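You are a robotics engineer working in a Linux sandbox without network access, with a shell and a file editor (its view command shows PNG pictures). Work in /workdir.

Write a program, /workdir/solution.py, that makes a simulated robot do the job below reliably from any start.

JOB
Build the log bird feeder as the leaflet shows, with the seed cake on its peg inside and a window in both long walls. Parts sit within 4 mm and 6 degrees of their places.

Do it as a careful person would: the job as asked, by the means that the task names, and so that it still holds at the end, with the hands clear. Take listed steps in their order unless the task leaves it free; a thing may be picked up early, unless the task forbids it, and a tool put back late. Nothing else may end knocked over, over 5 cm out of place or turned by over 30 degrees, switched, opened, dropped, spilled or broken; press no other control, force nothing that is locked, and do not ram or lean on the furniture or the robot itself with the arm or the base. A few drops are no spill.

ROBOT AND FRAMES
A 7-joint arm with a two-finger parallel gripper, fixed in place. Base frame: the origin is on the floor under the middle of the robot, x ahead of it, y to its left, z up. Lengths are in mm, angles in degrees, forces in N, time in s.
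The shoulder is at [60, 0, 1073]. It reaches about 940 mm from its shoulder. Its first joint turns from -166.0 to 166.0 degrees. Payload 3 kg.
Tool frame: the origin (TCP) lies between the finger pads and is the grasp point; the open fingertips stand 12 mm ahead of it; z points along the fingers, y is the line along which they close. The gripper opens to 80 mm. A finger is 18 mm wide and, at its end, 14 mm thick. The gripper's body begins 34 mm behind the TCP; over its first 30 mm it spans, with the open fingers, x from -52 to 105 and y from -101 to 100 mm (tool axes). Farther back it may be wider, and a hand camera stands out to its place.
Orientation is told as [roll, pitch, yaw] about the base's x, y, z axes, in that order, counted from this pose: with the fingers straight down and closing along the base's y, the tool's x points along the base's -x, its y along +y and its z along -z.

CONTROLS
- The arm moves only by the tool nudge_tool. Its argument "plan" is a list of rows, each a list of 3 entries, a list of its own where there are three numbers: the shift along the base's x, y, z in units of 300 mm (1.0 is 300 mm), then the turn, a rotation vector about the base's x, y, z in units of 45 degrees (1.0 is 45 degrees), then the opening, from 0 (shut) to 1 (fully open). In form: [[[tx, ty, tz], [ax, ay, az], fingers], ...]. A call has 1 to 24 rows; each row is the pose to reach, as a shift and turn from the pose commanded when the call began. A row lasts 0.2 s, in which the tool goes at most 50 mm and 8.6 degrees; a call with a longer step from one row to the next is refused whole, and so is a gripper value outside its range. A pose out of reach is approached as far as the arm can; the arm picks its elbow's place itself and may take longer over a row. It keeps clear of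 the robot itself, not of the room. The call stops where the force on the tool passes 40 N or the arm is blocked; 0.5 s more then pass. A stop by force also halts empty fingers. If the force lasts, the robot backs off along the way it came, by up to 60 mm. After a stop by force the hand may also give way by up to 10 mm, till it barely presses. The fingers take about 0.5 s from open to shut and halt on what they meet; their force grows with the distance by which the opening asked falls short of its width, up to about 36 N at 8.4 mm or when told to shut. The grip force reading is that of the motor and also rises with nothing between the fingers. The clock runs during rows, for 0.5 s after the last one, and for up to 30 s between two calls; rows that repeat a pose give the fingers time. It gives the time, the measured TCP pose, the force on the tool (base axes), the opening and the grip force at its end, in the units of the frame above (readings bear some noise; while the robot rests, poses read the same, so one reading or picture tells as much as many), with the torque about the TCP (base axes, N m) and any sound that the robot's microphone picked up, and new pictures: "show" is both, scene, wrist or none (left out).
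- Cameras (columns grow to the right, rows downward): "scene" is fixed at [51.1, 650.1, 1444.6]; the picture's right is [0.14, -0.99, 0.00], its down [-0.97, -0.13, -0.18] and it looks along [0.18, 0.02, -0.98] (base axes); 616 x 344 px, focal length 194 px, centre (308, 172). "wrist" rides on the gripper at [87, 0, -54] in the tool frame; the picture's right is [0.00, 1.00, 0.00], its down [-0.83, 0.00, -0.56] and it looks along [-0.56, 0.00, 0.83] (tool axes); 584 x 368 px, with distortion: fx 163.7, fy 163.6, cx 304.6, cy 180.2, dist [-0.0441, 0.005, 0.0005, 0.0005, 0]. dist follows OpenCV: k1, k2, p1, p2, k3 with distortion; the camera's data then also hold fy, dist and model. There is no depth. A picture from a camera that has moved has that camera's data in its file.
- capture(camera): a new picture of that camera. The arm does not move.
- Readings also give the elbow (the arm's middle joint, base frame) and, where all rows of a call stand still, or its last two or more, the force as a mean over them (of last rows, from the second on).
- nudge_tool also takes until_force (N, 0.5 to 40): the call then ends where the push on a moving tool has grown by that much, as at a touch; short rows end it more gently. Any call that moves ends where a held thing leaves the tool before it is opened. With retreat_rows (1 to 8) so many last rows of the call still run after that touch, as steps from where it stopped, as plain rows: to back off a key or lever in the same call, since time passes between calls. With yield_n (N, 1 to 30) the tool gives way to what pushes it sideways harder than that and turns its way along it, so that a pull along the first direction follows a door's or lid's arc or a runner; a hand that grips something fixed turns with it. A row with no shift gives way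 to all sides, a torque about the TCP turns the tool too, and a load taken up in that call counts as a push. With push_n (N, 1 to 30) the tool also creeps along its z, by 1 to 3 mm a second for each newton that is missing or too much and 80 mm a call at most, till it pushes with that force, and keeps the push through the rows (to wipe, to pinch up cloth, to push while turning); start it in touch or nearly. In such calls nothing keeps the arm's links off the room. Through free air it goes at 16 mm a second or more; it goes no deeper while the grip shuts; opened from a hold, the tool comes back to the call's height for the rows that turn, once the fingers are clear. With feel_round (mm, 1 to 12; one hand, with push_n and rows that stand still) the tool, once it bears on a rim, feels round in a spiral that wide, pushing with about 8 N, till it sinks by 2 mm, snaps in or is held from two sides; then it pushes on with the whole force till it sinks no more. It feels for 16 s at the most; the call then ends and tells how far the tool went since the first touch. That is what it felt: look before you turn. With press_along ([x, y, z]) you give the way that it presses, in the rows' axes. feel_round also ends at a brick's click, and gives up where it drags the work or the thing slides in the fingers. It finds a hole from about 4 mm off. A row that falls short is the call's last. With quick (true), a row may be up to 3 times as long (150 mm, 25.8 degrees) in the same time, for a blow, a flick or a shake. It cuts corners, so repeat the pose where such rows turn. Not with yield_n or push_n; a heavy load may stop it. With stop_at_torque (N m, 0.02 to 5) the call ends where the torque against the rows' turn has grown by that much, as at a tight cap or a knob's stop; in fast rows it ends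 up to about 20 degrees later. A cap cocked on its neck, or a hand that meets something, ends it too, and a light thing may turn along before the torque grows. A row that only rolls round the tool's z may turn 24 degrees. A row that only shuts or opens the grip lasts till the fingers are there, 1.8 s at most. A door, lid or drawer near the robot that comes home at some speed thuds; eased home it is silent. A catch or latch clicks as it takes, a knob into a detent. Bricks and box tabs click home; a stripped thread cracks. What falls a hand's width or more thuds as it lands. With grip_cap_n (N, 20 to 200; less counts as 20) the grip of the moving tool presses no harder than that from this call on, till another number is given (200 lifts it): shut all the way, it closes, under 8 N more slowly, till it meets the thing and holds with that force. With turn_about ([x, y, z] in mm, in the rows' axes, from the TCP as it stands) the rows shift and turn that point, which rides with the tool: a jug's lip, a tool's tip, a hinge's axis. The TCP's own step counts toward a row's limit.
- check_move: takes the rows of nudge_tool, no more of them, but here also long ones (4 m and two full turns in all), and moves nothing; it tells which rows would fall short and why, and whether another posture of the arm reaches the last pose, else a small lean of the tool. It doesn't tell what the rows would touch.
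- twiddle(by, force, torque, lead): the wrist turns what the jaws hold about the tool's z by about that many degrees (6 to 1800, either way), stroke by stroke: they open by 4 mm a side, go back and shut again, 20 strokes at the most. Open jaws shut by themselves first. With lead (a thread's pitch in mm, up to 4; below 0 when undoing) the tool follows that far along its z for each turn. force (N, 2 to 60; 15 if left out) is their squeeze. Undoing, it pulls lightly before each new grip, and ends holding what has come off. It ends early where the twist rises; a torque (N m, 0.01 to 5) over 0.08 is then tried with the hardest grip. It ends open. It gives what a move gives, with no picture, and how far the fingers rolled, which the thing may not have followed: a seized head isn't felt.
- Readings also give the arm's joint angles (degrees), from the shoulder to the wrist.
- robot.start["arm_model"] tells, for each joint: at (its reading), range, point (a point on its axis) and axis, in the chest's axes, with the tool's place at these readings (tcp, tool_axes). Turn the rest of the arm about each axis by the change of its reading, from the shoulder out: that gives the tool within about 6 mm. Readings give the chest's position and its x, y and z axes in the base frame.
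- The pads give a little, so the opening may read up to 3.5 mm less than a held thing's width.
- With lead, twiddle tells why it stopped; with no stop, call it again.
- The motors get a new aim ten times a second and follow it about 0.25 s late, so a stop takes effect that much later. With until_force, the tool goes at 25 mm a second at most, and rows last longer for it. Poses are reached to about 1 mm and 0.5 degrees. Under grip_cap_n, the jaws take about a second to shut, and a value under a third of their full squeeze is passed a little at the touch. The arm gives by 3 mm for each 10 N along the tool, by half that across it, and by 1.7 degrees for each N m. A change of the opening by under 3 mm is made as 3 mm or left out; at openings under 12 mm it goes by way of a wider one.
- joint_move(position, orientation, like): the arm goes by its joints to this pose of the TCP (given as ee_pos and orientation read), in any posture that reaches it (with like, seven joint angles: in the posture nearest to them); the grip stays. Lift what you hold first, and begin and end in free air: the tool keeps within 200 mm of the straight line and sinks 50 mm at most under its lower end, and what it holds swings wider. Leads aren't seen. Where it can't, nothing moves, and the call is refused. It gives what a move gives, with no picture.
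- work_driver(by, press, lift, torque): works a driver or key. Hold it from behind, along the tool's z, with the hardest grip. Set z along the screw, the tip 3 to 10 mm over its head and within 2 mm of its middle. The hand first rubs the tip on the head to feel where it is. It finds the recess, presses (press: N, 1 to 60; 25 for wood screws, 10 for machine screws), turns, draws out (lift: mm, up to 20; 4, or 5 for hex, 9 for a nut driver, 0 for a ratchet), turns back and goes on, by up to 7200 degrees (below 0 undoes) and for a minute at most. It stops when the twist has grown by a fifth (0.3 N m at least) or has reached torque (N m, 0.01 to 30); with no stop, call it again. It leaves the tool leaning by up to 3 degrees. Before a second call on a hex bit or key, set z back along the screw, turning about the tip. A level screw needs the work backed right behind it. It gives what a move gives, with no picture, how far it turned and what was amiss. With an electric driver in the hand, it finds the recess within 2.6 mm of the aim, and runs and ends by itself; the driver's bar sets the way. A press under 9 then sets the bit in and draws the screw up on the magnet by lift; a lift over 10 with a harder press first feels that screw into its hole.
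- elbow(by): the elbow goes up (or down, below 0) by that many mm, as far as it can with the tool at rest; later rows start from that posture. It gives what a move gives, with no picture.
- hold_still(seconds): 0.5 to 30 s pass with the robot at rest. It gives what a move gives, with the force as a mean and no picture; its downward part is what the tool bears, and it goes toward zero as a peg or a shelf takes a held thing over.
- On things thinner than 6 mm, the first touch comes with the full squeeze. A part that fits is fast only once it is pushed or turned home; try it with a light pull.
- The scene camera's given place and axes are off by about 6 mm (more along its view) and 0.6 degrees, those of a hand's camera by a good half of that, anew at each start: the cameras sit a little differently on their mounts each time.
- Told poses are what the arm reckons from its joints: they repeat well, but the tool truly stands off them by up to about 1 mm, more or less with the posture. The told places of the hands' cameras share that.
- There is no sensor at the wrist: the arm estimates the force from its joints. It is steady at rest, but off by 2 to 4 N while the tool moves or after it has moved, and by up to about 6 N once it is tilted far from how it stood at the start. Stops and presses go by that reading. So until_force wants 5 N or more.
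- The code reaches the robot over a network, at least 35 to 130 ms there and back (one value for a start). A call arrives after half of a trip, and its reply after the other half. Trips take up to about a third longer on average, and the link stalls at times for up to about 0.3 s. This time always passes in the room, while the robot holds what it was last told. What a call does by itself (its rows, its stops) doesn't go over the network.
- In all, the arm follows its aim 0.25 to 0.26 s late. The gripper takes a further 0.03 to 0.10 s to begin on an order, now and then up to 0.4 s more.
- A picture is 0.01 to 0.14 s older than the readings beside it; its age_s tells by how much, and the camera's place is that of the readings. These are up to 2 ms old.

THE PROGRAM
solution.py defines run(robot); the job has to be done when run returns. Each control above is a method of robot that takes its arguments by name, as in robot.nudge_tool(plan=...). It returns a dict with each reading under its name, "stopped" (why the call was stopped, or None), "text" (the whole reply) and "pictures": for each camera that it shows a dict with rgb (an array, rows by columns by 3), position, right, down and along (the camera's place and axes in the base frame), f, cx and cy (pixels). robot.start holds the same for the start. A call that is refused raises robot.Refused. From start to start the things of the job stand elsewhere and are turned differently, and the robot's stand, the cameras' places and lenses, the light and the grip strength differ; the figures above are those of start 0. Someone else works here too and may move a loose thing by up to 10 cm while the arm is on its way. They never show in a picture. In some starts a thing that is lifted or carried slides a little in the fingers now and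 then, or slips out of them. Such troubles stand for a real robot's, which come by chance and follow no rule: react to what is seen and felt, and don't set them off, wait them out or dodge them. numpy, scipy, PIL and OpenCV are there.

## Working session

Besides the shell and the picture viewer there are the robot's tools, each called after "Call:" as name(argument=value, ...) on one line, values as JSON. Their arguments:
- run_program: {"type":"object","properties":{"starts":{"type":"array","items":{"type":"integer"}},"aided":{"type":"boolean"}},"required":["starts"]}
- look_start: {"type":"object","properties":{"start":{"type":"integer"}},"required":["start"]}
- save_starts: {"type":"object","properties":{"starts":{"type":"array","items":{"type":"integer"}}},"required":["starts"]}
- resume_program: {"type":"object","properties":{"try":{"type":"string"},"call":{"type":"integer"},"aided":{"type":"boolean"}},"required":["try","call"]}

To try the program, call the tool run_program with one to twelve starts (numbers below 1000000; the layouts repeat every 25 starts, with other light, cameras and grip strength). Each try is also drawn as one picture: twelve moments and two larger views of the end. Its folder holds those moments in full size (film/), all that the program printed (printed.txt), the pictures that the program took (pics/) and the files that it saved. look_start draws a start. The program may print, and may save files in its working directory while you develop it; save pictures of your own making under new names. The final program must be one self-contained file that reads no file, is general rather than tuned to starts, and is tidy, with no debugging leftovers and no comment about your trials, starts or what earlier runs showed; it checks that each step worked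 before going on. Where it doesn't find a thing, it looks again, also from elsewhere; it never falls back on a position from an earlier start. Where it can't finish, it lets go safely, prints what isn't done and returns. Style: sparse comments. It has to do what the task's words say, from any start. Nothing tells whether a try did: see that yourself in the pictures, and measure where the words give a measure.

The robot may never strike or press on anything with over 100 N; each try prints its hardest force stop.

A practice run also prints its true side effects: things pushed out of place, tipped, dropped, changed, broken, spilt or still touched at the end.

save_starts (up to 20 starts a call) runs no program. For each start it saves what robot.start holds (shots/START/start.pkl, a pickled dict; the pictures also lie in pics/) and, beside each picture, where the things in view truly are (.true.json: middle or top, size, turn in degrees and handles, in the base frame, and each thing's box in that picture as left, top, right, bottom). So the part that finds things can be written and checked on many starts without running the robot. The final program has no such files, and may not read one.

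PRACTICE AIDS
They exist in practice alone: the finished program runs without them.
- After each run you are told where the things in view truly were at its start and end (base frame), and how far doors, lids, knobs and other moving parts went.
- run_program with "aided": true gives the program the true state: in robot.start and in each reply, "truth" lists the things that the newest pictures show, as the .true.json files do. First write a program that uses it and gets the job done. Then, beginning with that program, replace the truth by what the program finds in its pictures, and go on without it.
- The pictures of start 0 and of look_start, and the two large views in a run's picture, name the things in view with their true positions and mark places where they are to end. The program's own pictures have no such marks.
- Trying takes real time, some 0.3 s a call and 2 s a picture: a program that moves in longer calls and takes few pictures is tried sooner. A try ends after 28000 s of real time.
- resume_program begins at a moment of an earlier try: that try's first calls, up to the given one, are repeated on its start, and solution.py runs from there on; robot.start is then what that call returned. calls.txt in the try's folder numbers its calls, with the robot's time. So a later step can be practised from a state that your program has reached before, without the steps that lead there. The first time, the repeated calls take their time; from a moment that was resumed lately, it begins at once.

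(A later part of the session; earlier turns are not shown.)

View /tmp/p1.png

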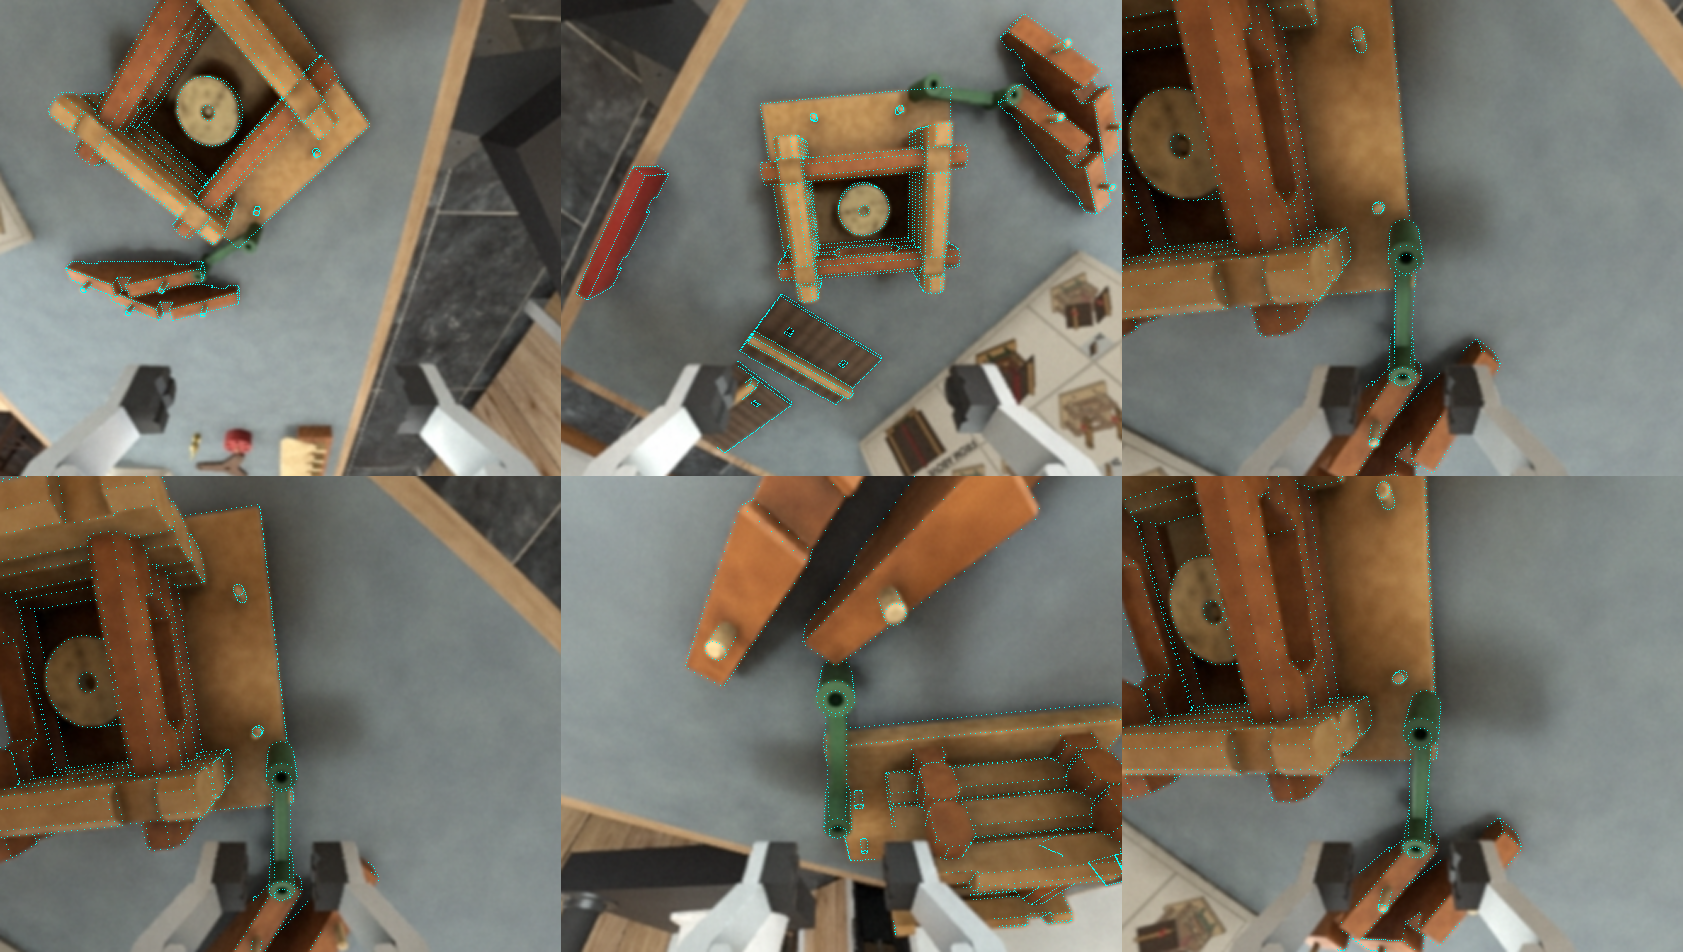

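View /tmp/p2.png

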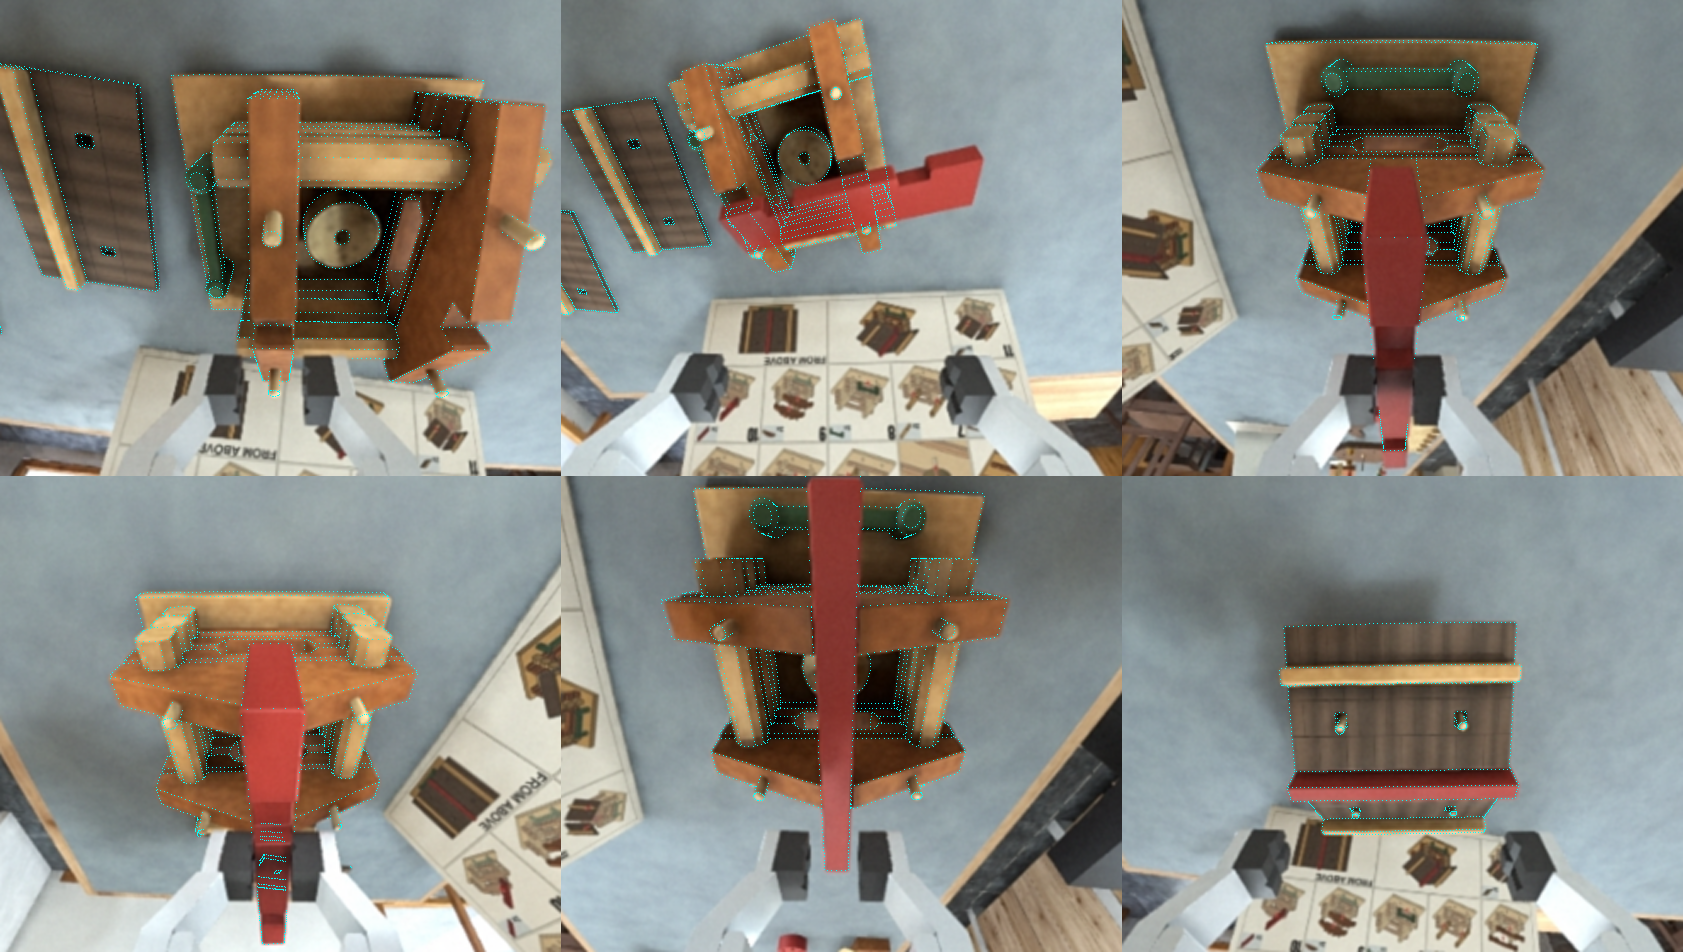

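```bash
cd /workdir; cat mk.sh; : > dev.txt; ./mk.sh final; wc solution.py; ls bak | tail -20; ls | head -50
```

```text
#!/bin/bash
cd /workdir; if [ "$1" = final ]; then cat src/[a-y]_*.py > solution.py; else cat src/[a-y]_*.py w/dev.py > solution.py; fi; python3 -m py_compile solution.py && wc -l solution.py
2084 solution.py
  2084  14065 112423 solution.py
solution_061.py
src_ctx10a
src_ctx11a
src_ctx12a
src_ctx13a
src_ctx13b
src_ctx13c
src_ctx13d
src_ctx14a
src_ctx15a
src_ctx16a
src_ctx5
src_ctx6
src_ctx8
src_ctx9
__pycache__
bak
dev.txt
mk.sh
pics
resume.txt
runs
shots
solution.py
src
start0
w
```

```bash
cd /workdir; cp -r src bak/src_ctx17a; sed -n 1,520p solution.py
```

```text
"""Builds the log bird feeder in the leaflet's order, guided by the hand camera. Units: mm, degrees, N."""
import contextlib
import copy
import functools
import itertools
from collections import Counter, namedtuple

import cv2
import numpy as np
from numpy.linalg import inv
from scipy.ndimage import gaussian_filter
from scipy.optimize import least_squares
from scipy.spatial.transform import Rotation

X, Y, Z = np.eye(3)


# ---------------------------------------------------------------- poses

def shift(x=0.0, y=0.0, z=0.0):
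    pose = np.eye(4)
    pose[:3, 3] = x, y, z
    return pose


def turn(axis, angle=1.0):
    pose = np.eye(4)
    pose[:3, :3] = Rotation.from_rotvec(np.asarray(axis, float) * angle, degrees=True).as_matrix()
    return pose


def apply(pose, points):
    return np.asarray(points, float) @ pose[:3, :3].T + pose[:3, 3]


def gap(start, goal):
    """Shift and rotation vector from one pose to another, in base axes."""
    rotvec = Rotation.from_matrix(goal[:3, :3] @ start[:3, :3].T).as_rotvec(degrees=True)
    return goal[:3, 3] - start[:3, 3], rotvec


def moved(pose, step, rotvec=(0, 0, 0)):
    out = pose.copy()
    out[:3, :3] = turn(rotvec)[:3, :3] @ pose[:3, :3]
    out[:3, 3] += step
    return out


def norm(v):
    return np.linalg.norm(v, axis=-1)


def wrap(angle, period=360):
    return (angle + period / 2) % period - period / 2


def heading(v):
    return np.degrees(np.arctan2(v[1], v[0]))


def corner(a, b, opposite):
    """The angle between two sides of a triangle."""
    return np.degrees(np.arccos(np.clip((a * a + b * b - opposite ** 2) / (2 * a * b), -1, 1)))


# ---------------------------------------------------------------- solids, as lists of bounding planes

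def plane(normal, point):
    normal = np.array(normal, float) / norm(normal)
    return [*normal, normal @ point]


def box(xs, ys, zs):
    return [side for axis, span in zip((X, Y, Z), (xs, ys, zs))
            for side in ([*-axis, -min(span)], [*axis, max(span)])]


def cone(x, y, zs, radius, top=None, sides=18, squash=1.0):
    lean, scale = 0 if top is None else (radius - top) / (zs[1] - zs[0]), np.array([squash, 1, 1])
    ring = [np.array([np.cos(a), np.sin(a), 0]) for a in np.arange(sides) * 2 * np.pi / sides]
    return [[0, 0, -1, -zs[0]], [0, 0, 1, zs[1]]] + [plane(d / scale + lean * Z, d * scale * radius + (x, y, zs[0])) for d in ring]


def log_solids(length, notch, window=0, y=0.0, z=12.0, sides=(1, -1)):
    """An octagonal log with its axis at (y, z); `window` is the side that is cut out, 1 for the top."""
    half, ys = length / 2, (y - 9, y + 9)
    bevels = [plane((0, a, b), (0, y + 4.5 * a, z + 12 * b)) for a in (1, -1) for b in (1, -1)]
    ramp = lambda d: [plane((-d * 13.4, 0, 7.2 * window), (d * 27, 0, z - 1.4 * window))]
    core = (z - 6 * window, z - 1.4 * window) if window else (z - 6 if -1 in sides else z - 1, z + 6)
    solids = [box((-half, half), ys, core)]
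    for s in sides:
        zs = (z + 6 * s, z + 12 * s)
        solids += [box((d * (notch + 9.5), d * half), ys, zs) + bevels for d in (1, -1)]
        if s == window:
            solids += [box((0, d * (notch - 9.5)), ys, zs) + bevels + ramp(d) for d in (1, -1)]
            solids += [box((0, d * half), ys, (z - 1.4 * s, z + 6 * s)) + ramp(d) for d in (1, -1)]
        else:
            solids.append(box((9.5 - notch, notch - 9.5), ys, zs) + bevels)
    return solids


def feet(half, notch, width, depth):
    spans = ((-half, -notch - 9.8), (9.8 - notch, notch - 9.8), (notch + 9.8, half))
    return [box(xs, (-width, width), (0, depth)) for xs in spans]


class Shape:
    """A union of coloured convex solids, with sample points on its edges and faces."""

    def __init__(self, *groups, rings=(), spacing=3.0):
        self.solids = [np.array(s, float) for _, solids in groups for s in solids]
        hues = [hue for hue, solids in groups for _ in solids]
        edges, faces, corners, skin = [], [], [], []
        for planes, hue in zip(self.solids, hues):
            ends = []
            for i, j, a, b in self.segments(planes):
                ends += [a, b]
                count = max(1, round(norm(b - a) / spacing))
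                along = (b - a) / norm(b - a)
                points = a + np.outer((np.arange(count) + 0.5) / count, b - a)
                edges += [(p, along, planes[i, :3], planes[j, :3]) for p in points[self.creased(points, planes[i, :3], along)]]
            corners += ends
            faces += [(p, side[:3], hue) for side in planes for p in self.face_points(planes, side, np.array(ends), 7, 14)]
            skin += [self.face_points(planes, side, np.array(ends), spacing, 200) for side in planes]
        for centre, radius in rings:
            for a in np.arange(12) * np.pi / 6:
                out = np.array([np.cos(a), np.sin(a), 0])
                edges.append((centre + radius * out, np.cross(Z, out), Z, -out))
        self.points, self.along, self.left, self.right = (np.array(column) for column in zip(*edges))
        self.rounded = (self.left * self.right).sum(1) > 0.92
        self.spots, self.normals, self.hues = (np.array(column) for column in zip(*faces))
        self.corners = np.unique(np.round(corners, 2), axis=0)
        self.skin = np.vstack(skin + [self.points, self.corners]).astype(np.float32)
        self.low, self.high = self.corners.min(0), self.corners.max(0)
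        self.middle = (self.low + self.high) / 2
        self.radius = norm(self.corners - self.middle).max()

    @staticmethod
    def segments(planes):
        for i, j in itertools.combinations(range(len(planes)), 2):
            along = np.cross(planes[i, :3], planes[j, :3])
            if norm(along) < 1e-6:
                continue
            along /= norm(along)
            point = np.linalg.solve([planes[i, :3], planes[j, :3], along], [planes[i, 3], planes[j, 3], 0])
            room, rate = planes[:, 3] - planes[:, :3] @ point, planes[:, :3] @ along
            if (room[abs(rate) < 1e-9] < -1e-6).any():
                continue
            first, last = (room[rate < -1e-9] / rate[rate < -1e-9]).max(), (room[rate > 1e-9] / rate[rate > 1e-9]).min()
            if last - first > 0.4:
                yield i, j, point + first * along, point + last * along

    def creased(self, points, normal, along):
        angles = (np.arange(48) + 0.5) * np.pi / 24
        circle = np.outer(np.cos(angles), normal) + np.outer(np.sin(angles), np.cross(along, normal))
        filled = (self.distance(points[:, None] + 0.15 * circle) < 1e-6).mean(1)
        return (abs(filled - 0.5) > 0.03) & (filled < 0.97)

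    def face_points(self, planes, side, corners, spacing, most):
        corners = corners[abs(corners @ side[:3] - side[3]) < 1e-4]
        if len(corners) < 3:
            return np.zeros((0, 3))
        u = np.cross(side[:3], Y if abs(side[0]) > 0.9 else X)
        axes = np.array([u, np.cross(side[:3], u)]) / norm(u)
        flat = corners @ axes.T
        ticks = [a + (b - a) * (np.arange(n) + 0.5) / n
                 for a, b in zip(flat.min(0), flat.max(0)) for n in [int(np.clip((b - a) / spacing, 1, most))]]
        points = np.array(list(itertools.product(*ticks))) @ axes + side[:3] * side[3]
        points = points[(points @ planes[:, :3].T < planes[:, 3] + 1e-4).all(1)]
        return points[self.distance(points + 0.3 * side[:3]) > 0]

    def distance(self, points):
        """A lower bound of the distance to the shape; below zero inside it."""
        return np.min([(points @ planes[:, :3].T - planes[:, 3]).max(-1) for planes in self.solids], axis=0)

    def hides(self, points, eye):
        hidden = np.zeros(len(points), bool)
        rays = eye - points
        rays[abs(rays) < 1e-9] = 1e-9
        a, b = (self.low - points) / rays, (self.high - points) / rays
        near = np.nonzero(np.maximum(np.minimum(a, b).max(1), 0) <= np.maximum(a, b).min(1) + 1e-6)[0]
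        points, rays = points[near], rays[near] / norm(rays[near])[:, None]
        for planes in self.solids if len(near) else ():
            rate = rays @ planes[:, :3].T
            reach = (planes[:, 3] - 0.03 - points @ planes[:, :3].T) / np.where(abs(rate) < 1e-9, 1e-9, rate)
            enter, leave = np.where(rate < -1e-9, reach, -1e9).max(1), np.where(rate > -1e-9, reach, 1e9).min(1)
            hidden[near] |= (enter < leave) & (leave > 0.4)
        return hidden


# ---------------------------------------------------------------- the kit

PALE, BOARD, RUST, DARK, SEED, RED, GREEN, MAT, PAPER = range(9)
SLOPE = 24.0


def gable_solids():
    solids = feet(82.8, 58, 9, 6)
    for d in (1, -1):
        roof = [plane((d * np.tan(np.radians(SLOPE)), 0, 1), (d * 82.8, 0, 15.6))]
        solids += [box((0, d * 82.8), (-9, 9), (6, 35.6)) + roof, box((d * 7.6, d * 82.8), (-9, 9), (35.6, 60)) + roof]
    return solids


def roof_solids():
    spans = ((-81.8, -48.35), (-39.65, 39.65), (48.35, 81.8))
    return ([box(xs, (-52.8, -20.4), (0, 6.5)) for xs in [(-81.8, 81.8)]] + [box(xs, (-20.4, -8.8), (0, 6.5)) for xs in spans]
            + [box((-81.8, 81.8), (-8.8, 52.8), (0, 6.5))])


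# Each part has x along its length and its origin under its middle; the floor's is under the cake's peg.
SHAPES = {
    "floor": Shape((BOARD, [box((-90, 90), (-105, 75), (0, 14.9))]),
                   (RUST, [s for y in (44, -44) for s in log_solids(166, 58, y=y, z=16, sides=(1,))]),
                   (PALE, [cone(0, 0, (14.9, 34.5), 3.9)] + [cone(x, -88, (14.9, 26.7), 2.9) for x in (40, -40)])),
    "cake": Shape((SEED, [cone(0, 0, (0, 23.5), 24.8, sides=30)]), rings=[(z * Z, 5.3) for z in (0, 23.5)]),
    "pinched cake": Shape((SEED, [cone(0, 0, (0.3, 23.5), 24.8, sides=30, squash=0.955)]), rings=[(z * Z, 5.1) for z in (0, 23.5)]),
    "short log": Shape((PALE, log_solids(138, 44))),
    "notch-up log": Shape((RUST, log_solids(166, 58, window=1))),
    "notch-down log": Shape((RUST, log_solids(166, 58, window=-1))),
    "perch": Shape((GREEN, [s for x in (40, -40) for s in (cone(x, 0, (0, 31.8), 7.9), cone(x, 0, (31.8, 34.9), 7.9, 4.9))]
                    + [box((-40, 40), (-4.8, 4.8), (18.6, 28.6))])),
    "gable": Shape((RUST, gable_solids()), (PALE, [cone(x, 0, (30, 47.6), 3) for x in (45, -45)])),
    "ridge": Shape((RED, feet(85.5, 44, 6.8, 7.6) + [box((-85.5, 85.5), (-6.8, 6.8), (7.6, 39.6))])),
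    "roof half": Shape((DARK, roof_solids()), (PALE, [box((-81.3, 81.3), (11.3, 22.6), (6.5, 19.4))])),
    "leaflet": Shape((PAPER, [box((-210, 210), (0, 300), (5, 265))
                              + [plane((0, d * 3 ** 0.5, 1), (0, 150, 264.8)) for d in (1, -1)]]), spacing=4),
}


def piece(kind):
    """The two kinds of window log are one piece, either way up."""
    return "window log" if kind.startswith("notch") else kind


# ---------------------------------------------------------------- pictures

CAMERA = np.array([86.6, 0, -53.7])
PADS = np.array([(4.4, 45.5, 1.6), (4.4, -45.5, 1.6)])
TONES = np.array([[0.267, 0.267, 0.267], [1, 0, -1], [1, -1, 0]], np.float32)


def finger_solids(width, pad=0.0):
    solids = []
    for d in (1, -1):
        inner = width / 2 - pad
        outer = width / 2 + pad
        solids.append(box((-9 - pad, 9 + pad), (d * inner, d * (outer + 14.5)), (-6.5 - pad, 12 + pad)))
        solids.append(box((-10 - pad, 10 + pad), (d * (inner + 4), d * (outer + 26.5)), (-36, -5))
                      + [plane((0, d * 18, 11), (0, d * (outer + 15.5), -6))])
    return solids


class Blocker(Shape):
    """A shape that only ever stands in the way."""

    def __init__(self, solids, low, high):
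        self.solids, self.low, self.high = [np.array(s, float) for s in solids], np.array(low), np.array(high)


class View:
    """A picture of the hand camera; `mount` holds the shared correction of the camera's place."""

    def __init__(self, picture, tool, width, mount):
        self.lens, self.mount = {k: v for k, v in picture.items() if k != "rgb"}, mount
        axes = np.array([picture[k] for k in ("right", "down", "along")]).T
        self.told = shift(*picture["position"])
        self.told[:3, :3] = Rotation.from_matrix(axes).as_matrix()
        self.tool = moved(tool, self.told[:3, 3] - apply(tool, CAMERA))
        self.image = cv2.GaussianBlur(picture["rgb"].astype(np.int16) * 64, (0, 0), 0.6)
        self.hand = Blocker(finger_solids(width, 1.5) + [box((-24, 24), (-110, 110), (-100, -33))],
                            (-25, -110, -100), (25, 110, 15))

    @property
    def pose(self):
        return self.told @ self.mount

    @property
    def eye(self):
        return self.pose[:3, 3]

    def project(self, points):
        p = self.lens
        local = apply(inv(self.pose), points)
        depth = np.maximum(local[..., 2], 1e-3)
        x, y = np.clip(local[..., 0] / depth, -3, 3), np.clip(local[..., 1] / depth, -3, 3)
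        k1, k2, p1, p2, k3 = p.get("dist", np.zeros(5))
        r2 = x * x + y * y
        scale = 1 + r2 * (k1 + r2 * (k2 + r2 * k3))
        return np.stack([(x * scale + 2 * p1 * x * y + p2 * (r2 + 2 * x * x)) * p["f"] + p["cx"],
                         (y * scale + p1 * (r2 + 2 * y * y) + 2 * p2 * x * y) * p.get("fy", p["f"]) + p["cy"]], -1)

    def framed(self, pixels, border=5):
        rows, columns = self.image.shape[:2]
        x, y = pixels[..., 0], pixels[..., 1]
        return (x > border) & (y > border) & (x < columns - 1 - border) & (y < rows - 1 - border)

    def sees(self, points, bodies=()):
        """Which points lie in the picture, hidden neither by the hand nor by the bodies."""
        seen = np.nonzero(self.framed(self.project(points)))[0]
        for shape, pose in [(self.hand, self.tool)] + [(b.shape, b.pose) for b in bodies]:
            back = inv(pose)
            seen = seen[~shape.hides(apply(back, points[seen]), apply(back, self.eye))]
        return seen

    def colours(self, pixels, how=cv2.INTER_LINEAR):
        return cv2.remap(self.image, pixels.astype(np.float32), None, how) / np.float32(64)

    def overlook(self, points):
        """The colours at a grid of points, and how steeply they are seen; 0 where they aren't."""
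        pixels, rays = self.project(points), self.eye - points
        fingertips = self.project(apply(self.tool, (11, 0, 14)))[1] - 4
        steepness = rays[..., 2] / np.sqrt(np.einsum("...a,...a", rays, rays))
        return self.colours(pixels), np.float32(steepness * (self.framed(pixels, 2) & (pixels[..., 1] < fingertips)))

    def edge_strength(self, pixels, normals, reach):
        """The picture's gradient across each edge point, in half pixels out to `reach`."""
        steps = np.arange(-np.ceil(reach) - 1, np.ceil(reach) + 1.1, 0.5)
        line = pixels[:, None] + steps[:, None] * normals[:, None]
        side = 0.8 * normals[:, None, ::-1] * (1, -1)
        profile = sum(self.colours(line + d * side, cv2.INTER_CUBIC) for d in (1, -1)) @ TONES.T / 2
        return steps[1:-1], norm(profile[:, 2:] - profile[:, :-2])

    def find_edges(self, pixels, normals, reach):
        steps, strength = self.edge_strength(pixels, normals, reach)
        inner = strength[:, 1:-1]
        peaks = np.where((inner >= strength[:, :-2]) & (inner > strength[:, 2:]), inner, 0)
        best = (np.sqrt(peaks) * np.exp(-(steps[1:-1] / reach) ** 2)).argmax(1)
        rows = np.arange(len(best))
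        a, b, c = (strength[rows, best + k] for k in range(3))
        return steps[best + 1] + 0.5 * np.clip(0.5 * (a - c) / np.minimum(a - 2 * b + c, -1e-6), -1, 1), peaks[rows, best]


class Part:
    def __init__(self, kind, pose, propped=False):
        self.kind, self.pose, self.propped = kind, pose, propped
        self.score, self.doubtful = 0.0, False
        self.step = self.slot = None

    @property
    def shape(self):
        return SHAPES[self.kind]

    @property
    def middle(self):
        return apply(self.pose, self.shape.middle)

    @property
    def skin(self):
        return apply(self.pose, self.shape.skin)

    @property
    def standing(self):
        return abs(self.pose[2, 0]) > 0.9

    def near(self, others, margin=60):
        return [o for o in others if o is not self and norm(o.middle - self.middle) < o.shape.radius + self.shape.radius + margin]


def visible_edges(part, view, others):
    shape = part.shape
    towards = apply(inv(part.pose), view.eye) - shape.points
    outline = ((shape.left * towards).sum(1) > 0) != ((shape.right * towards).sum(1) > 0)
    chosen = np.nonzero(outline | ~shape.rounded)[0]
    return chosen[view.sees(apply(part.pose, shape.points[chosen]), [part] + part.near(others))]


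def edge_geometry(part, view, chosen):
    """Edge points, their pixels and normals in the picture, and pixels moved per mm along each base axis."""
    points = apply(part.pose, part.shape.points[chosen])
    pixels = view.project(points)
    rates = (view.project(points[:, None] + 0.05 * np.eye(3)) - pixels[:, None]) / 0.05
    along = np.einsum("na,nab->nb", part.shape.along[chosen] @ part.pose[:3, :3].T, rates)
    normals = along[:, ::-1] * (-1, 1) / (norm(along)[:, None] + 1e-9)
    return points, pixels, normals, np.einsum("nab,nb->na", rates, normals)


def edge_terms(part, view, chosen, reach):
    points, pixels, normals, rates = edge_geometry(part, view, chosen)
    error, strength = view.find_edges(pixels, normals, reach)
    weight = np.minimum(strength / 14, 1) ** 2 * np.maximum(1 - (error / reach) ** 2, 0) ** 2 / (1 + (error / (0.35 * reach)) ** 2)
    return points, rates, error, weight


def twist_rates(points, rates, centre):
    return np.hstack([rates, np.radians(np.cross(points - centre, rates))])


FLAT, PROPPED = np.array([20, 20, 1e-3, 1e-3, 1e-3, 20]), np.array([20, 20, 4, 4, 4, 20])


def fit(parts, views, others=(), reaches=(4, 3, 2, 1.5), slack=FLAT, axes=np.eye(3)):
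    """Moves the parts as one onto their edges in the pictures; `slack` is their freedom along and about `axes`."""
    basis = np.kron(np.eye(2), axes)
    stiffness = basis @ np.diag(1 / np.asarray(slack, float) ** 2) @ basis.T
    total = np.zeros(6)
    for i, reach in enumerate(reaches):
        if i == 0 or reach >= 3 and len(parts) == 1 or i == len(reaches) - 2:
            seen = [(part, view, visible_edges(part, view, [*parts, *others])) for part in parts for view in views]
        lhs, rhs, middle = stiffness.copy(), -stiffness @ total, parts[0].middle
        for part, view, chosen in seen:
            if len(chosen):
                points, rates, error, weight = edge_terms(part, view, chosen, reach)
                jacobian = twist_rates(points, rates, middle)
                lhs += jacobian.T @ (jacobian * weight[:, None])
                rhs += jacobian.T @ (weight * error)
        step = np.linalg.solve(lhs, rhs)
        total += step
        for part in parts:
            part.pose = shift(*middle + step[:3]) @ turn(step[3:]) @ shift(*-middle) @ part.pose


def locate_camera(views):
    """A first guess of the camera's place on its mount, from where the dark pads of the open fingers show."""
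    view, spots = views[0], []
    pads, brightest = apply(view.tool, PADS), np.max([v.image[..., 1] for v in views], axis=0)
    for x, y in view.project(pads).astype(int):
        window = brightest[y - 40:y + 40, x - 50:x + 50]
        _, _, stats, centres = cv2.connectedComponentsWithStats(np.uint8(window < 0.7 * window.min() + 0.3 * np.median(window)))
        spots.append(centres[1 + stats[1:, cv2.CC_STAT_AREA].argmax()] + (x - 50, y - 40))

    def misfit(place):
        view.mount[:3, 3] = place
        return (view.project(pads) - spots).ravel()

    misfit(least_squares(misfit, np.zeros(3)).x)


def calibrate(parts, views, table, reaches, stiffness=0.3):
    """Fits the camera's mount, the table's height and the parts lying on it together; returns that height."""
    mount, place = views[0].mount, shift(*views[0].mount[:3, 3])
    prior = np.repeat([stiffness, 20 + 10 * stiffness], 3)
    for i, reach in enumerate(reaches):
        if i % 2 == 0:
            seen = [(k, view, visible_edges(part, view, parts)) for k, part in enumerate(parts) for view in views
                    if norm(part.middle - view.eye) < 2.2 * (view.eye[2] - table)]
        size = 7 + 3 * len(parts)
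        lhs, rhs = np.eye(size) * 0.01, np.zeros(size)
        lhs[:6, :6] += np.diag(prior)
        rhs[:6] -= prior * np.concatenate(gap(place, mount))
        for k, view, chosen in seen:
            if len(chosen):
                points, rates, error, weight = edge_terms(parts[k], view, chosen, reach)
                camera = -twist_rates(points, rates, view.eye) @ np.kron(np.eye(2), view.pose[:3, :3])
                jacobian = np.hstack([camera, twist_rates(points, rates, parts[k].middle)[:, [2, 0, 1, 5]]])
                index = np.r_[:7, 7 + 3 * k:10 + 3 * k]
                lhs[np.ix_(index, index)] += jacobian.T @ (jacobian * weight[:, None])
                rhs[index] += jacobian.T @ (weight * error)
        step = np.linalg.solve(lhs, rhs)
        mount[:] = mount @ shift(*step[:3]) @ turn(step[3:6])
        table += step[6]
        for part, (dx, dy, yaw) in zip(parts, step[7:].reshape(-1, 3)):
            middle = part.middle
            part.pose = shift(*middle + (dx, dy, step[6])) @ turn(Z, yaw) @ shift(*-middle) @ part.pose
    return table


# ---------------------------------------------------------------- finding parts

# Hue and its tolerance, then the ranges of saturation and of brightness, all relative to the table's mat.
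HUES = {PALE: (57, 9, (0.33, 1.2), (-0.5, 1)), BOARD: (56, 9, (0.36, 1.2), (-0.6, 0.6)), RUST: (42, 9, (0.42, 1.6), (-1.6, 0.35)),
        DARK: (42, 20, (0.15, 0.5), (-1.5, -0.1)), SEED: (66, 10, (0.22, 0.8), (-0.3, 1)), RED: (4, 18, (0.5, 3), (-2.5, 0)),
        GREEN: (130, 35, (0.25, 2), (-2, 0.2)), MAT: (0, 1e4, (-1, 0.03), (-1, 1)), PAPER: (50, 25, (0.14, 0.3), (0, 1))}
CELL = 3.0
SHADE = 0.8
HOUSE, FOUND, LIKELY, SURE = 0.2, 0.3, 0.4, 0.55  # the least evidence for the house, and grades of it for a part


def tint(rgb, mat):
    logs = np.log(np.maximum(rgb, 4) / mat).astype(np.float32)
    red, blue = logs[..., 0] - logs[..., 1], logs[..., 2] - logs[..., 1]
    return np.degrees(np.arctan2(-blue, red)), np.hypot(red, blue), logs[..., 1]


def likeness(tints, hue, shade=0.0):
    angle, saturation, brightness = tints
    centre, spread, (dull, vivid), (dim, bright) = HUES[hue]
    outside = (np.maximum(np.maximum(dull - saturation, saturation - vivid), 0) / 0.07) ** 2
    outside += (np.maximum(np.maximum(dim - shade - brightness, brightness - bright), 0) / 0.2) ** 2
    return np.exp(-outside - (wrap(angle - centre) / spread) ** 4 / 2)


def resting(kind, roll=0, pitch=0):
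    """The part's pose when it lies at the origin, rolled about its length or stood on end."""
    pose = turn(Y, pitch) @ turn(X, roll)
    corners = apply(pose, SHAPES[kind].corners)
    middle = apply(pose, SHAPES[kind].middle)
    return shift(-middle[0], -middle[1], -corners[:, 2].min()) @ pose


def grid(low, high, height, cell):
    x, y = np.meshgrid(*(np.arange(a, b, cell) for a, b in zip(low, high)))
    return np.dstack([x, y, np.full(x.shape, height)])


class Mosaic:
    """The table from above, put together from the views that look at each spot most steeply."""

    def __init__(self, views, low, high, height, cell=CELL):
        self.low, self.cell, self.points = np.array(low, float), cell, grid(low, high, height, cell)
        self.rgb, self.steepness = np.zeros(self.points.shape, np.float32), np.zeros(self.points.shape[:2], np.float32)
        total = self.steepness + np.float32(1e-20)
        for view in views:
            rows, columns = self.cells(view.eye + np.outer((-1.7, 1.7), X + Y) * (view.eye[2] - height))
            window = np.s_[rows[0]:rows[1] + 1, columns[0]:columns[1] + 1]
            rgb, steepness = view.overlook(self.points[window])
            weight = steepness ** 14
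            self.rgb[window] += rgb * weight[..., None]
            total[window] += weight
            self.steepness[window] = np.maximum(self.steepness[window], steepness)
        self.rgb /= total[..., None]

    def covered(self, parts, margin):
        """The cells within `margin` of the parts' outlines."""
        mask = np.zeros(self.rgb.shape[:2], np.uint8)
        for part in parts:
            corners = (apply(part.pose, part.shape.corners)[:, :2] - self.low) / self.cell
            cv2.fillConvexPoly(mask, cv2.convexHull(np.round(corners * 16).astype(np.int32)), 1, shift=4)
        return cv2.distanceTransform(1 - mask, cv2.DIST_L2, 5) <= margin / self.cell
```

Call:
run_program(starts=[611,612,613,614,615,616,617,618,619,620,621,622])

```text
start 611: the program ran to its end; ended at 622 s after 388 calls; force stops 0; side effects: none; picture: runs/069_start611/film.png
truly, at the start (base frame, mm): 
truly, at the end (base frame, mm): feeder floor middle [476.0, 390.0, 758.0], turned -146.0 degrees; gable middle [509.0, 342.0, 842.0], turned 34.0 degrees; roof half middle [536.0, 413.0, 854.0], turned 34.0 degrees; gable middle [460.0, 414.0, 842.0], turned 34.0 degrees; roof half middle [434.0, 343.0, 854.0], turned -145.0 degrees; ridge beam middle [484.0, 378.0, 866.0], turned -56.0 degrees; perch middle [434.0, 450.0, 773.0], turned -146.0 degrees; leaflet middle [657.0, 630.0, 873.0], turned -55.0 degrees
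The bird feeder is built.

start 612: the program ran to its end; ended at 621 s after 386 calls; force stops 0; side effects: none; picture: runs/069_start612/film.png
truly, at the start (base frame, mm): 
truly, at the end (base frame, mm): feeder floor middle [592.0, 187.0, 758.0], turned 40.0 degrees; window log middle [611.0, 165.0, 780.0], turned -140.0 degrees; short log middle [538.0, 162.0, 768.0], turned -50.0 degrees; gable middle [554.0, 233.0, 842.0], turned -141.0 degrees; roof half middle [630.0, 239.0, 854.0], turned 40.0 degrees; gable middle [610.0, 166.0, 842.0], turned 39.0 degrees; roof half middle [534.0, 160.0, 854.0], turned -141.0 degrees; ridge beam middle [582.0, 200.0, 866.0], turned -51.0 degrees; perch middle [638.0, 131.0, 773.0], turned 40.0 degrees; leaflet middle [765.0, 396.0, 873.0], turned -45.0 degrees
The bird feeder is built.

start 613: the program ran to its end; ended at 1396 s after 1101 calls; force stops 0; side effects: none; picture: runs/069_start613/film.png
truly, at the start (base frame, mm): feeder floor middle [547.0, 389.0, 758.0], turned 135.0 degrees; seed cake middle [482.0, 245.0, 752.0], turned -165.0 degrees; short log middle [28.0, 625.0, 752.0], turned 36.0 degrees; short log middle [79.0, 530.0, 752.0], turned 17.0 degrees; window log middle [201.0, 772.0, 752.0], turned -154.0 degrees; window log middle [224.0, 664.0, 752.0], turned 27.0 degrees; short log middle [347.0, 193.0, 752.0], turned -23.0 degrees; short log middle [200.0, 438.0, 752.0], turned 34.0 degrees; window log middle [226.0, 559.0, 752.0], turned 46.0 degrees; window log middle [311.0, 572.0, 752.0], turned 56.0 degrees; short log middle [247.0, 408.0, 752.0], turned 49.0 degrees; short log middle [272.0, 371.0, 752.0], turned 45.0 degrees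; gable middle [378.0, 522.0, 764.0], turned 62.0 degrees; roof half middle [679.0, 277.0, 750.0], turned -43.0 degrees; gable middle [360.0, 382.0, 764.0], turned 50.0 degrees; roof half middle [773.0, 152.0, 750.0], turned 150.0 degrees
truly, at the end (base frame, mm): feeder floor middle [576.0, 396.0, 758.0], turned 136.0 degrees; seed cake middle [566.0, 385.0, 768.0], turned -107.0 degrees; short log middle [608.0, 346.0, 817.0], turned -134.0 degrees; short log middle [525.0, 426.0, 817.0], turned -134.0 degrees; window log middle [598.0, 417.0, 780.0], turned 136.0 degrees; window log middle [537.0, 354.0, 780.0], turned 136.0 degrees; short log middle [525.0, 426.0, 768.0], turned -134.0 degrees; short log middle [609.0, 345.0, 793.0], turned 46.0 degrees; window log middle [597.0, 418.0, 805.0], turned 136.0 degrees; window log middle [536.0, 354.0, 805.0], turned 136.0 degrees; short log middle [525.0, 426.0, 793.0], turned 46.0 degrees; short log middle [608.0, 345.0, 768.0], turned 46.0 degrees; gable middle [378.0, 522.0, 764.0], turned 62.0 degrees; roof half middle [679.0, 277.0, 750.0], turned -43.0 degrees; gable middle [360.0, 382.0, 764.0], turned 50.0 degrees; roof half middle [773.0, 152.0, 750.0], turned 150.0 degrees
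Stopped: a part would not go in. Not built in: 1 x perch, 2 x gable, 1 x ridge, 2 x roof half.

start 614: the program ran to its end; ended at 619 s after 376 calls; force stops 0; side effects: none; picture: runs/069_start614/film.png
truly, at the start (base frame, mm): feeder floor middle [675.0, 10.0, 758.0], turned -90.0 degrees; seed cake middle [816.0, -54.0, 752.0], turned -51.0 degrees; short log middle [555.0, 430.0, 752.0], turned 0.0 degrees; short log middle [536.0, 504.0, 752.0], turned 35.0 degrees; window log middle [781.0, 497.0, 752.0], turned 73.0 degrees; window log middle [781.0, 388.0, 752.0], turned 0.0 degrees; short log middle [523.0, 354.0, 752.0], turned -32.0 degrees; short log middle [560.0, 278.0, 752.0], turned -2.0 degrees; window log middle [715.0, 335.0, 752.0], turned -5.0 degrees; window log middle [746.0, 273.0, 752.0], turned 8.0 degrees; short log middle [539.0, 221.0, 752.0], turned 9.0 degrees; short log middle [514.0, 6.0, 752.0], turned -63.0 degrees; gable middle [783.0, 221.0, 764.0], turned 5.0 degrees; roof half middle [758.0, -192.0, 750.0], turned -94.0 degrees; gable middle [690.0, 146.0, 764.0], turned 11.0 degrees; roof half middle [614.0, -380.0, 750.0], turned -104.0 degrees
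truly, at the end (base frame, mm): feeder floor middle [675.0, 12.0, 758.0], turned -89.0 degrees; short log middle [689.0, 71.0, 817.0], turned 1.0 degrees; window log middle [647.0, 13.0, 780.0], turned 91.0 degrees; short log middle [690.0, 71.0, 793.0], turned -179.0 degrees; short log middle [691.0, -45.0, 793.0], turned 1.0 degrees; window log middle [646.0, 13.0, 805.0], turned 91.0 degrees; short log middle [691.0, -45.0, 768.0], turned -180.0 degrees; gable middle [734.0, 14.0, 842.0], turned 91.0 degrees; roof half middle [692.0, -49.0, 854.0], turned -89.0 degrees; gable middle [646.0, 13.0, 842.0], turned 91.0 degrees; roof half middle [690.0, 75.0, 854.0], turned 91.0 degrees; ridge beam middle [691.0, 13.0, 866.0], turned -179.0 degrees; perch middle [602.0, 12.0, 773.0], turned -90.0 degrees; leaflet middle [964.0, -43.0, 873.0], turned -90.0 degrees
The bird feeder is built.

start 615: the program ran to its end; ended at 718 s after 458 calls; force stops 0; side effects: none; picture: runs/069_start615/film.png
truly, at the start (base frame, mm): feeder floor middle [386.0, 460.0, 758.0], turned 42.0 degrees; seed cake middle [323.0, 263.0, 752.0], turned -34.0 degrees; short log middle [-118.0, 644.0, 752.0], turned 176.0 degrees; short log middle [-28.0, 564.0, 752.0], turned 25.0 degrees; window log middle [72.0, 833.0, 752.0], turned -4.0 degrees; window log middle [145.0, 756.0, 752.0], turned 46.0 degrees; short log middle [85.0, 461.0, 752.0], turned 60.0 degrees; short log middle [23.0, 525.0, 752.0], turned 43.0 degrees; window log middle [136.0, 651.0, 752.0], turned 49.0 degrees; window log middle [249.0, 676.0, 752.0], turned 45.0 degrees; short log middle [217.0, 352.0, 752.0], turned -52.0 degrees; short log middle [161.0, 447.0, 752.0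], turned -137.0 degrees; gable middle [233.0, 609.0, 764.0], turned 44.0 degrees; roof half middle [521.0, 329.0, 750.0], turned -34.0 degrees; gable middle [309.0, 620.0, 764.0], turned 51.0 degrees; roof half middle [609.0, 160.0, 750.0], turned -163.0 degrees
truly, at the end (base frame, mm): feeder floor middle [386.0, 461.0, 758.0], turned 42.0 degrees; gable middle [349.0, 505.0, 842.0], turned 41.0 degrees; roof half middle [425.0, 512.0, 854.0], turned 41.0 degrees; gable middle [407.0, 439.0, 842.0], turned 41.0 degrees; roof half middle [331.0, 431.0, 854.0], turned -139.0 degrees; ridge beam middle [378.0, 471.0, 866.0], turned -49.0 degrees; leaflet middle [627.0, 565.0, 873.0], turned -47.0 degrees
The bird feeder is built.

start 616: the program ran to its end; ended at 614 s after 376 calls; force stops 0; side effects: none; picture: runs/069_start616/film.png
truly, at the start (base frame, mm): 
truly, at the end (base frame, mm): feeder floor middle [402.0, 329.0, 758.0], turned 123.0 degrees; gable middle [427.0, 344.0, 842.0], turned 123.0 degrees; roof half middle [424.0, 268.0, 854.0], turned -57.0 degrees; gable middle [354.0, 296.0, 842.0], turned 123.0 degrees; roof half middle [357.0, 372.0, 854.0], turned 123.0 degrees; ridge beam middle [390.0, 320.0, 866.0], turned -147.0 degrees; perch middle [463.0, 369.0, 773.0], turned -57.0 degrees
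The bird feeder is built.

start 617: the program ran to its end; ended at 616 s after 382 calls; force stops 0; side effects: none; picture: runs/069_start617/film.png
truly, at the start (base frame, mm): 
truly, at the end (base frame, mm): feeder floor middle [451.0, 438.0, 758.0], turned -43.0 degrees; gable middle [432.0, 417.0, 842.0], turned 137.0 degrees; roof half middle [507.0, 407.0, 854.0], turned -43.0 degrees; gable middle [492.0, 482.0, 842.0], turned 137.0 degrees; roof half middle [416.0, 491.0, 854.0], turned 138.0 degrees; ridge beam middle [462.0, 449.0, 866.0], turned -133.0 degrees; leaflet middle [680.0, 603.0, 873.0], turned -42.0 degrees
The bird feeder is built.

start 618: the program ran to its end; ended at 635 s after 403 calls; force stops 0; side effects: none; picture: runs/069_start618/film.png
truly, at the start (base frame, mm): 
truly, at the end (base frame, mm): feeder floor middle [423.0, 526.0, 758.0], turned 152.0 degrees; gable middle [395.0, 475.0, 842.0], turned 153.0 degrees; roof half middle [470.0, 485.0, 854.0], turned -28.0 degrees; gable middle [436.0, 553.0, 842.0], turned 152.0 degrees; roof half middle [361.0, 542.0, 854.0], turned 152.0 degrees; ridge beam middle [416.0, 513.0, 866.0], turned -118.0 degrees; perch middle [457.0, 591.0, 773.0], turned -28.0 degrees; leaflet middle [559.0, 735.0, 873.0], turned -45.0 degrees
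The bird feeder is built.

start 619: the program ran to its end; ended at 605 s after 383 calls; force stops 0; side effects: none; picture: runs/069_start619/film.png
truly, at the start (base frame, mm): 
truly, at the end (base frame, mm): feeder floor middle [511.0, 460.0, 758.0], turned -48.0 degrees; gable middle [554.0, 500.0, 842.0], turned 132.0 degrees; roof half middle [563.0, 424.0, 854.0], turned -48.0 degrees; gable middle [488.0, 441.0, 842.0], turned -48.0 degrees; roof half middle [481.0, 517.0, 854.0], turned 132.0 degrees; ridge beam middle [522.0, 471.0, 866.0], turned -138.0 degrees; leaflet middle [712.0, 732.0, 873.0], turned -47.0 degrees
The bird feeder is built.

start 620: the program ran to its end; ended at 624 s after 395 calls; force stops 0; side effects: none; picture: runs/069_start620/film.png
truly, at the start (base frame, mm): feeder floor middle [475.0, 324.0, 758.0], turned 79.0 degrees; seed cake middle [551.0, 144.0, 752.0], turned -57.0 degrees; short log middle [37.0, 468.0, 752.0], turned -45.0 degrees; short log middle [112.0, 561.0, 752.0], turned 58.0 degrees; window log middle [287.0, 766.0, 752.0], turned -54.0 degrees; window log middle [172.0, 684.0, 752.0], turned -57.0 degrees; short log middle [162.0, 482.0, 752.0], turned 45.0 degrees; short log middle [206.0, 439.0, 752.0], turned 48.0 degrees; window log middle [269.0, 615.0, 752.0], turned 40.0 degrees; window log middle [300.0, 584.0, 752.0], turned 44.0 degrees; short log middle [235.0, 408.0, 752.0], turned 45.0 degrees; short log middle [303.0, 252.0, 752.0], turned -33.0 degrees; gable middle [353.0, 539.0, 764.0], turned 44.0 degrees; roof half middle [681.0, 225.0, 750.0], turned 135.0 degrees; gable middle [335.0, 435.0, 764.0], turned 55.0 degrees; roof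 half middle [814.0, 147.0, 750.0], turned -25.0 degrees
truly, at the end (base frame, mm): feeder floor middle [474.0, 324.0, 758.0], turned 79.0 degrees; gable middle [415.0, 337.0, 842.0], turned 79.0 degrees; roof half middle [446.0, 267.0, 854.0], turned -101.0 degrees; gable middle [502.0, 319.0, 842.0], turned 79.0 degrees; roof half middle [471.0, 388.0, 854.0], turned 79.0 degrees; ridge beam middle [459.0, 327.0, 866.0], turned -11.0 degrees; leaflet middle [691.0, 558.0, 873.0], turned -58.0 degrees
The bird feeder is built.

start 621: the program ran to its end; ended at 585 s after 368 calls; force stops 0; side effects: none; picture: runs/069_start621/film.png
truly, at the start (base frame, mm): 
truly, at the end (base frame, mm): feeder floor middle [493.0, 444.0, 758.0], turned -40.0 degrees; gable middle [531.0, 489.0, 842.0], turned 141.0 degrees; roof half middle [455.0, 495.0, 854.0], turned 141.0 degrees; gable middle [475.0, 421.0, 842.0], turned 141.0 degrees; roof half middle [551.0, 416.0, 854.0], turned -40.0 degrees; ridge beam middle [503.0, 455.0, 866.0], turned -129.0 degrees; leaflet middle [757.0, 663.0, 873.0], turned -43.0 degrees
The bird feeder is built.

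start 622: the program ran to its end; ended at 583 s after 371 calls; force stops 0; side effects: none; picture: runs/069_start622/film.png
truly, at the start (base frame, mm): feeder floor middle [594.0, 148.0, 758.0], turned -148.0 degrees; seed cake middle [688.0, -36.0, 752.0], turned 112.0 degrees; short log middle [244.0, 430.0, 752.0], turned 43.0 degrees; short log middle [210.0, 476.0, 752.0], turned -153.0 degrees; window log middle [381.0, 648.0, 752.0], turned 57.0 degrees; window log middle [264.0, 396.0, 752.0], turned 46.0 degrees; short log middle [258.0, 305.0, 752.0], turned 43.0 degrees; short log middle [313.0, 254.0, 752.0], turned 29.0 degrees; window log middle [384.0, 442.0, 752.0], turned 33.0 degrees; window log middle [439.0, 399.0, 752.0], turned 47.0 degrees; short log middle [393.0, 192.0, 752.0], turned 17.0 degrees; short log middle [450.0, 53.0, 752.0], turned 107.0 degrees; gable middle [473.0, 358.0, 764.0], turned 44.0 degrees; roof half middle [787.0, 32.0, 750.0], turned 56.0 degrees; gable middle [508.0, 318.0, 764.0], turned 40.0 degrees; roof half middle [918.0, -71.0, 750.0], turned 140.0 degrees
truly, at the end (base frame, mm): feeder floor middle [594.0, 149.0, 758.0], turned -148.0 degrees; window log middle [626.0, 99.0, 780.0], turned 32.0 degrees; short log middle [553.0, 105.0, 768.0], turned 122.0 degrees; gable middle [579.0, 174.0, 842.0], turned 32.0 degrees; roof half middle [655.0, 169.0, 854.0], turned 32.0 degrees; gable middle [625.0, 99.0, 842.0], turned 32.0 degrees; roof half middle [550.0, 103.0, 854.0], turned -149.0 degrees; ridge beam middle [602.0, 137.0, 866.0], turned -58.0 degrees; leaflet middle [682.0, 443.0, 873.0], turned -47.0 degrees
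The bird feeder is built.
```

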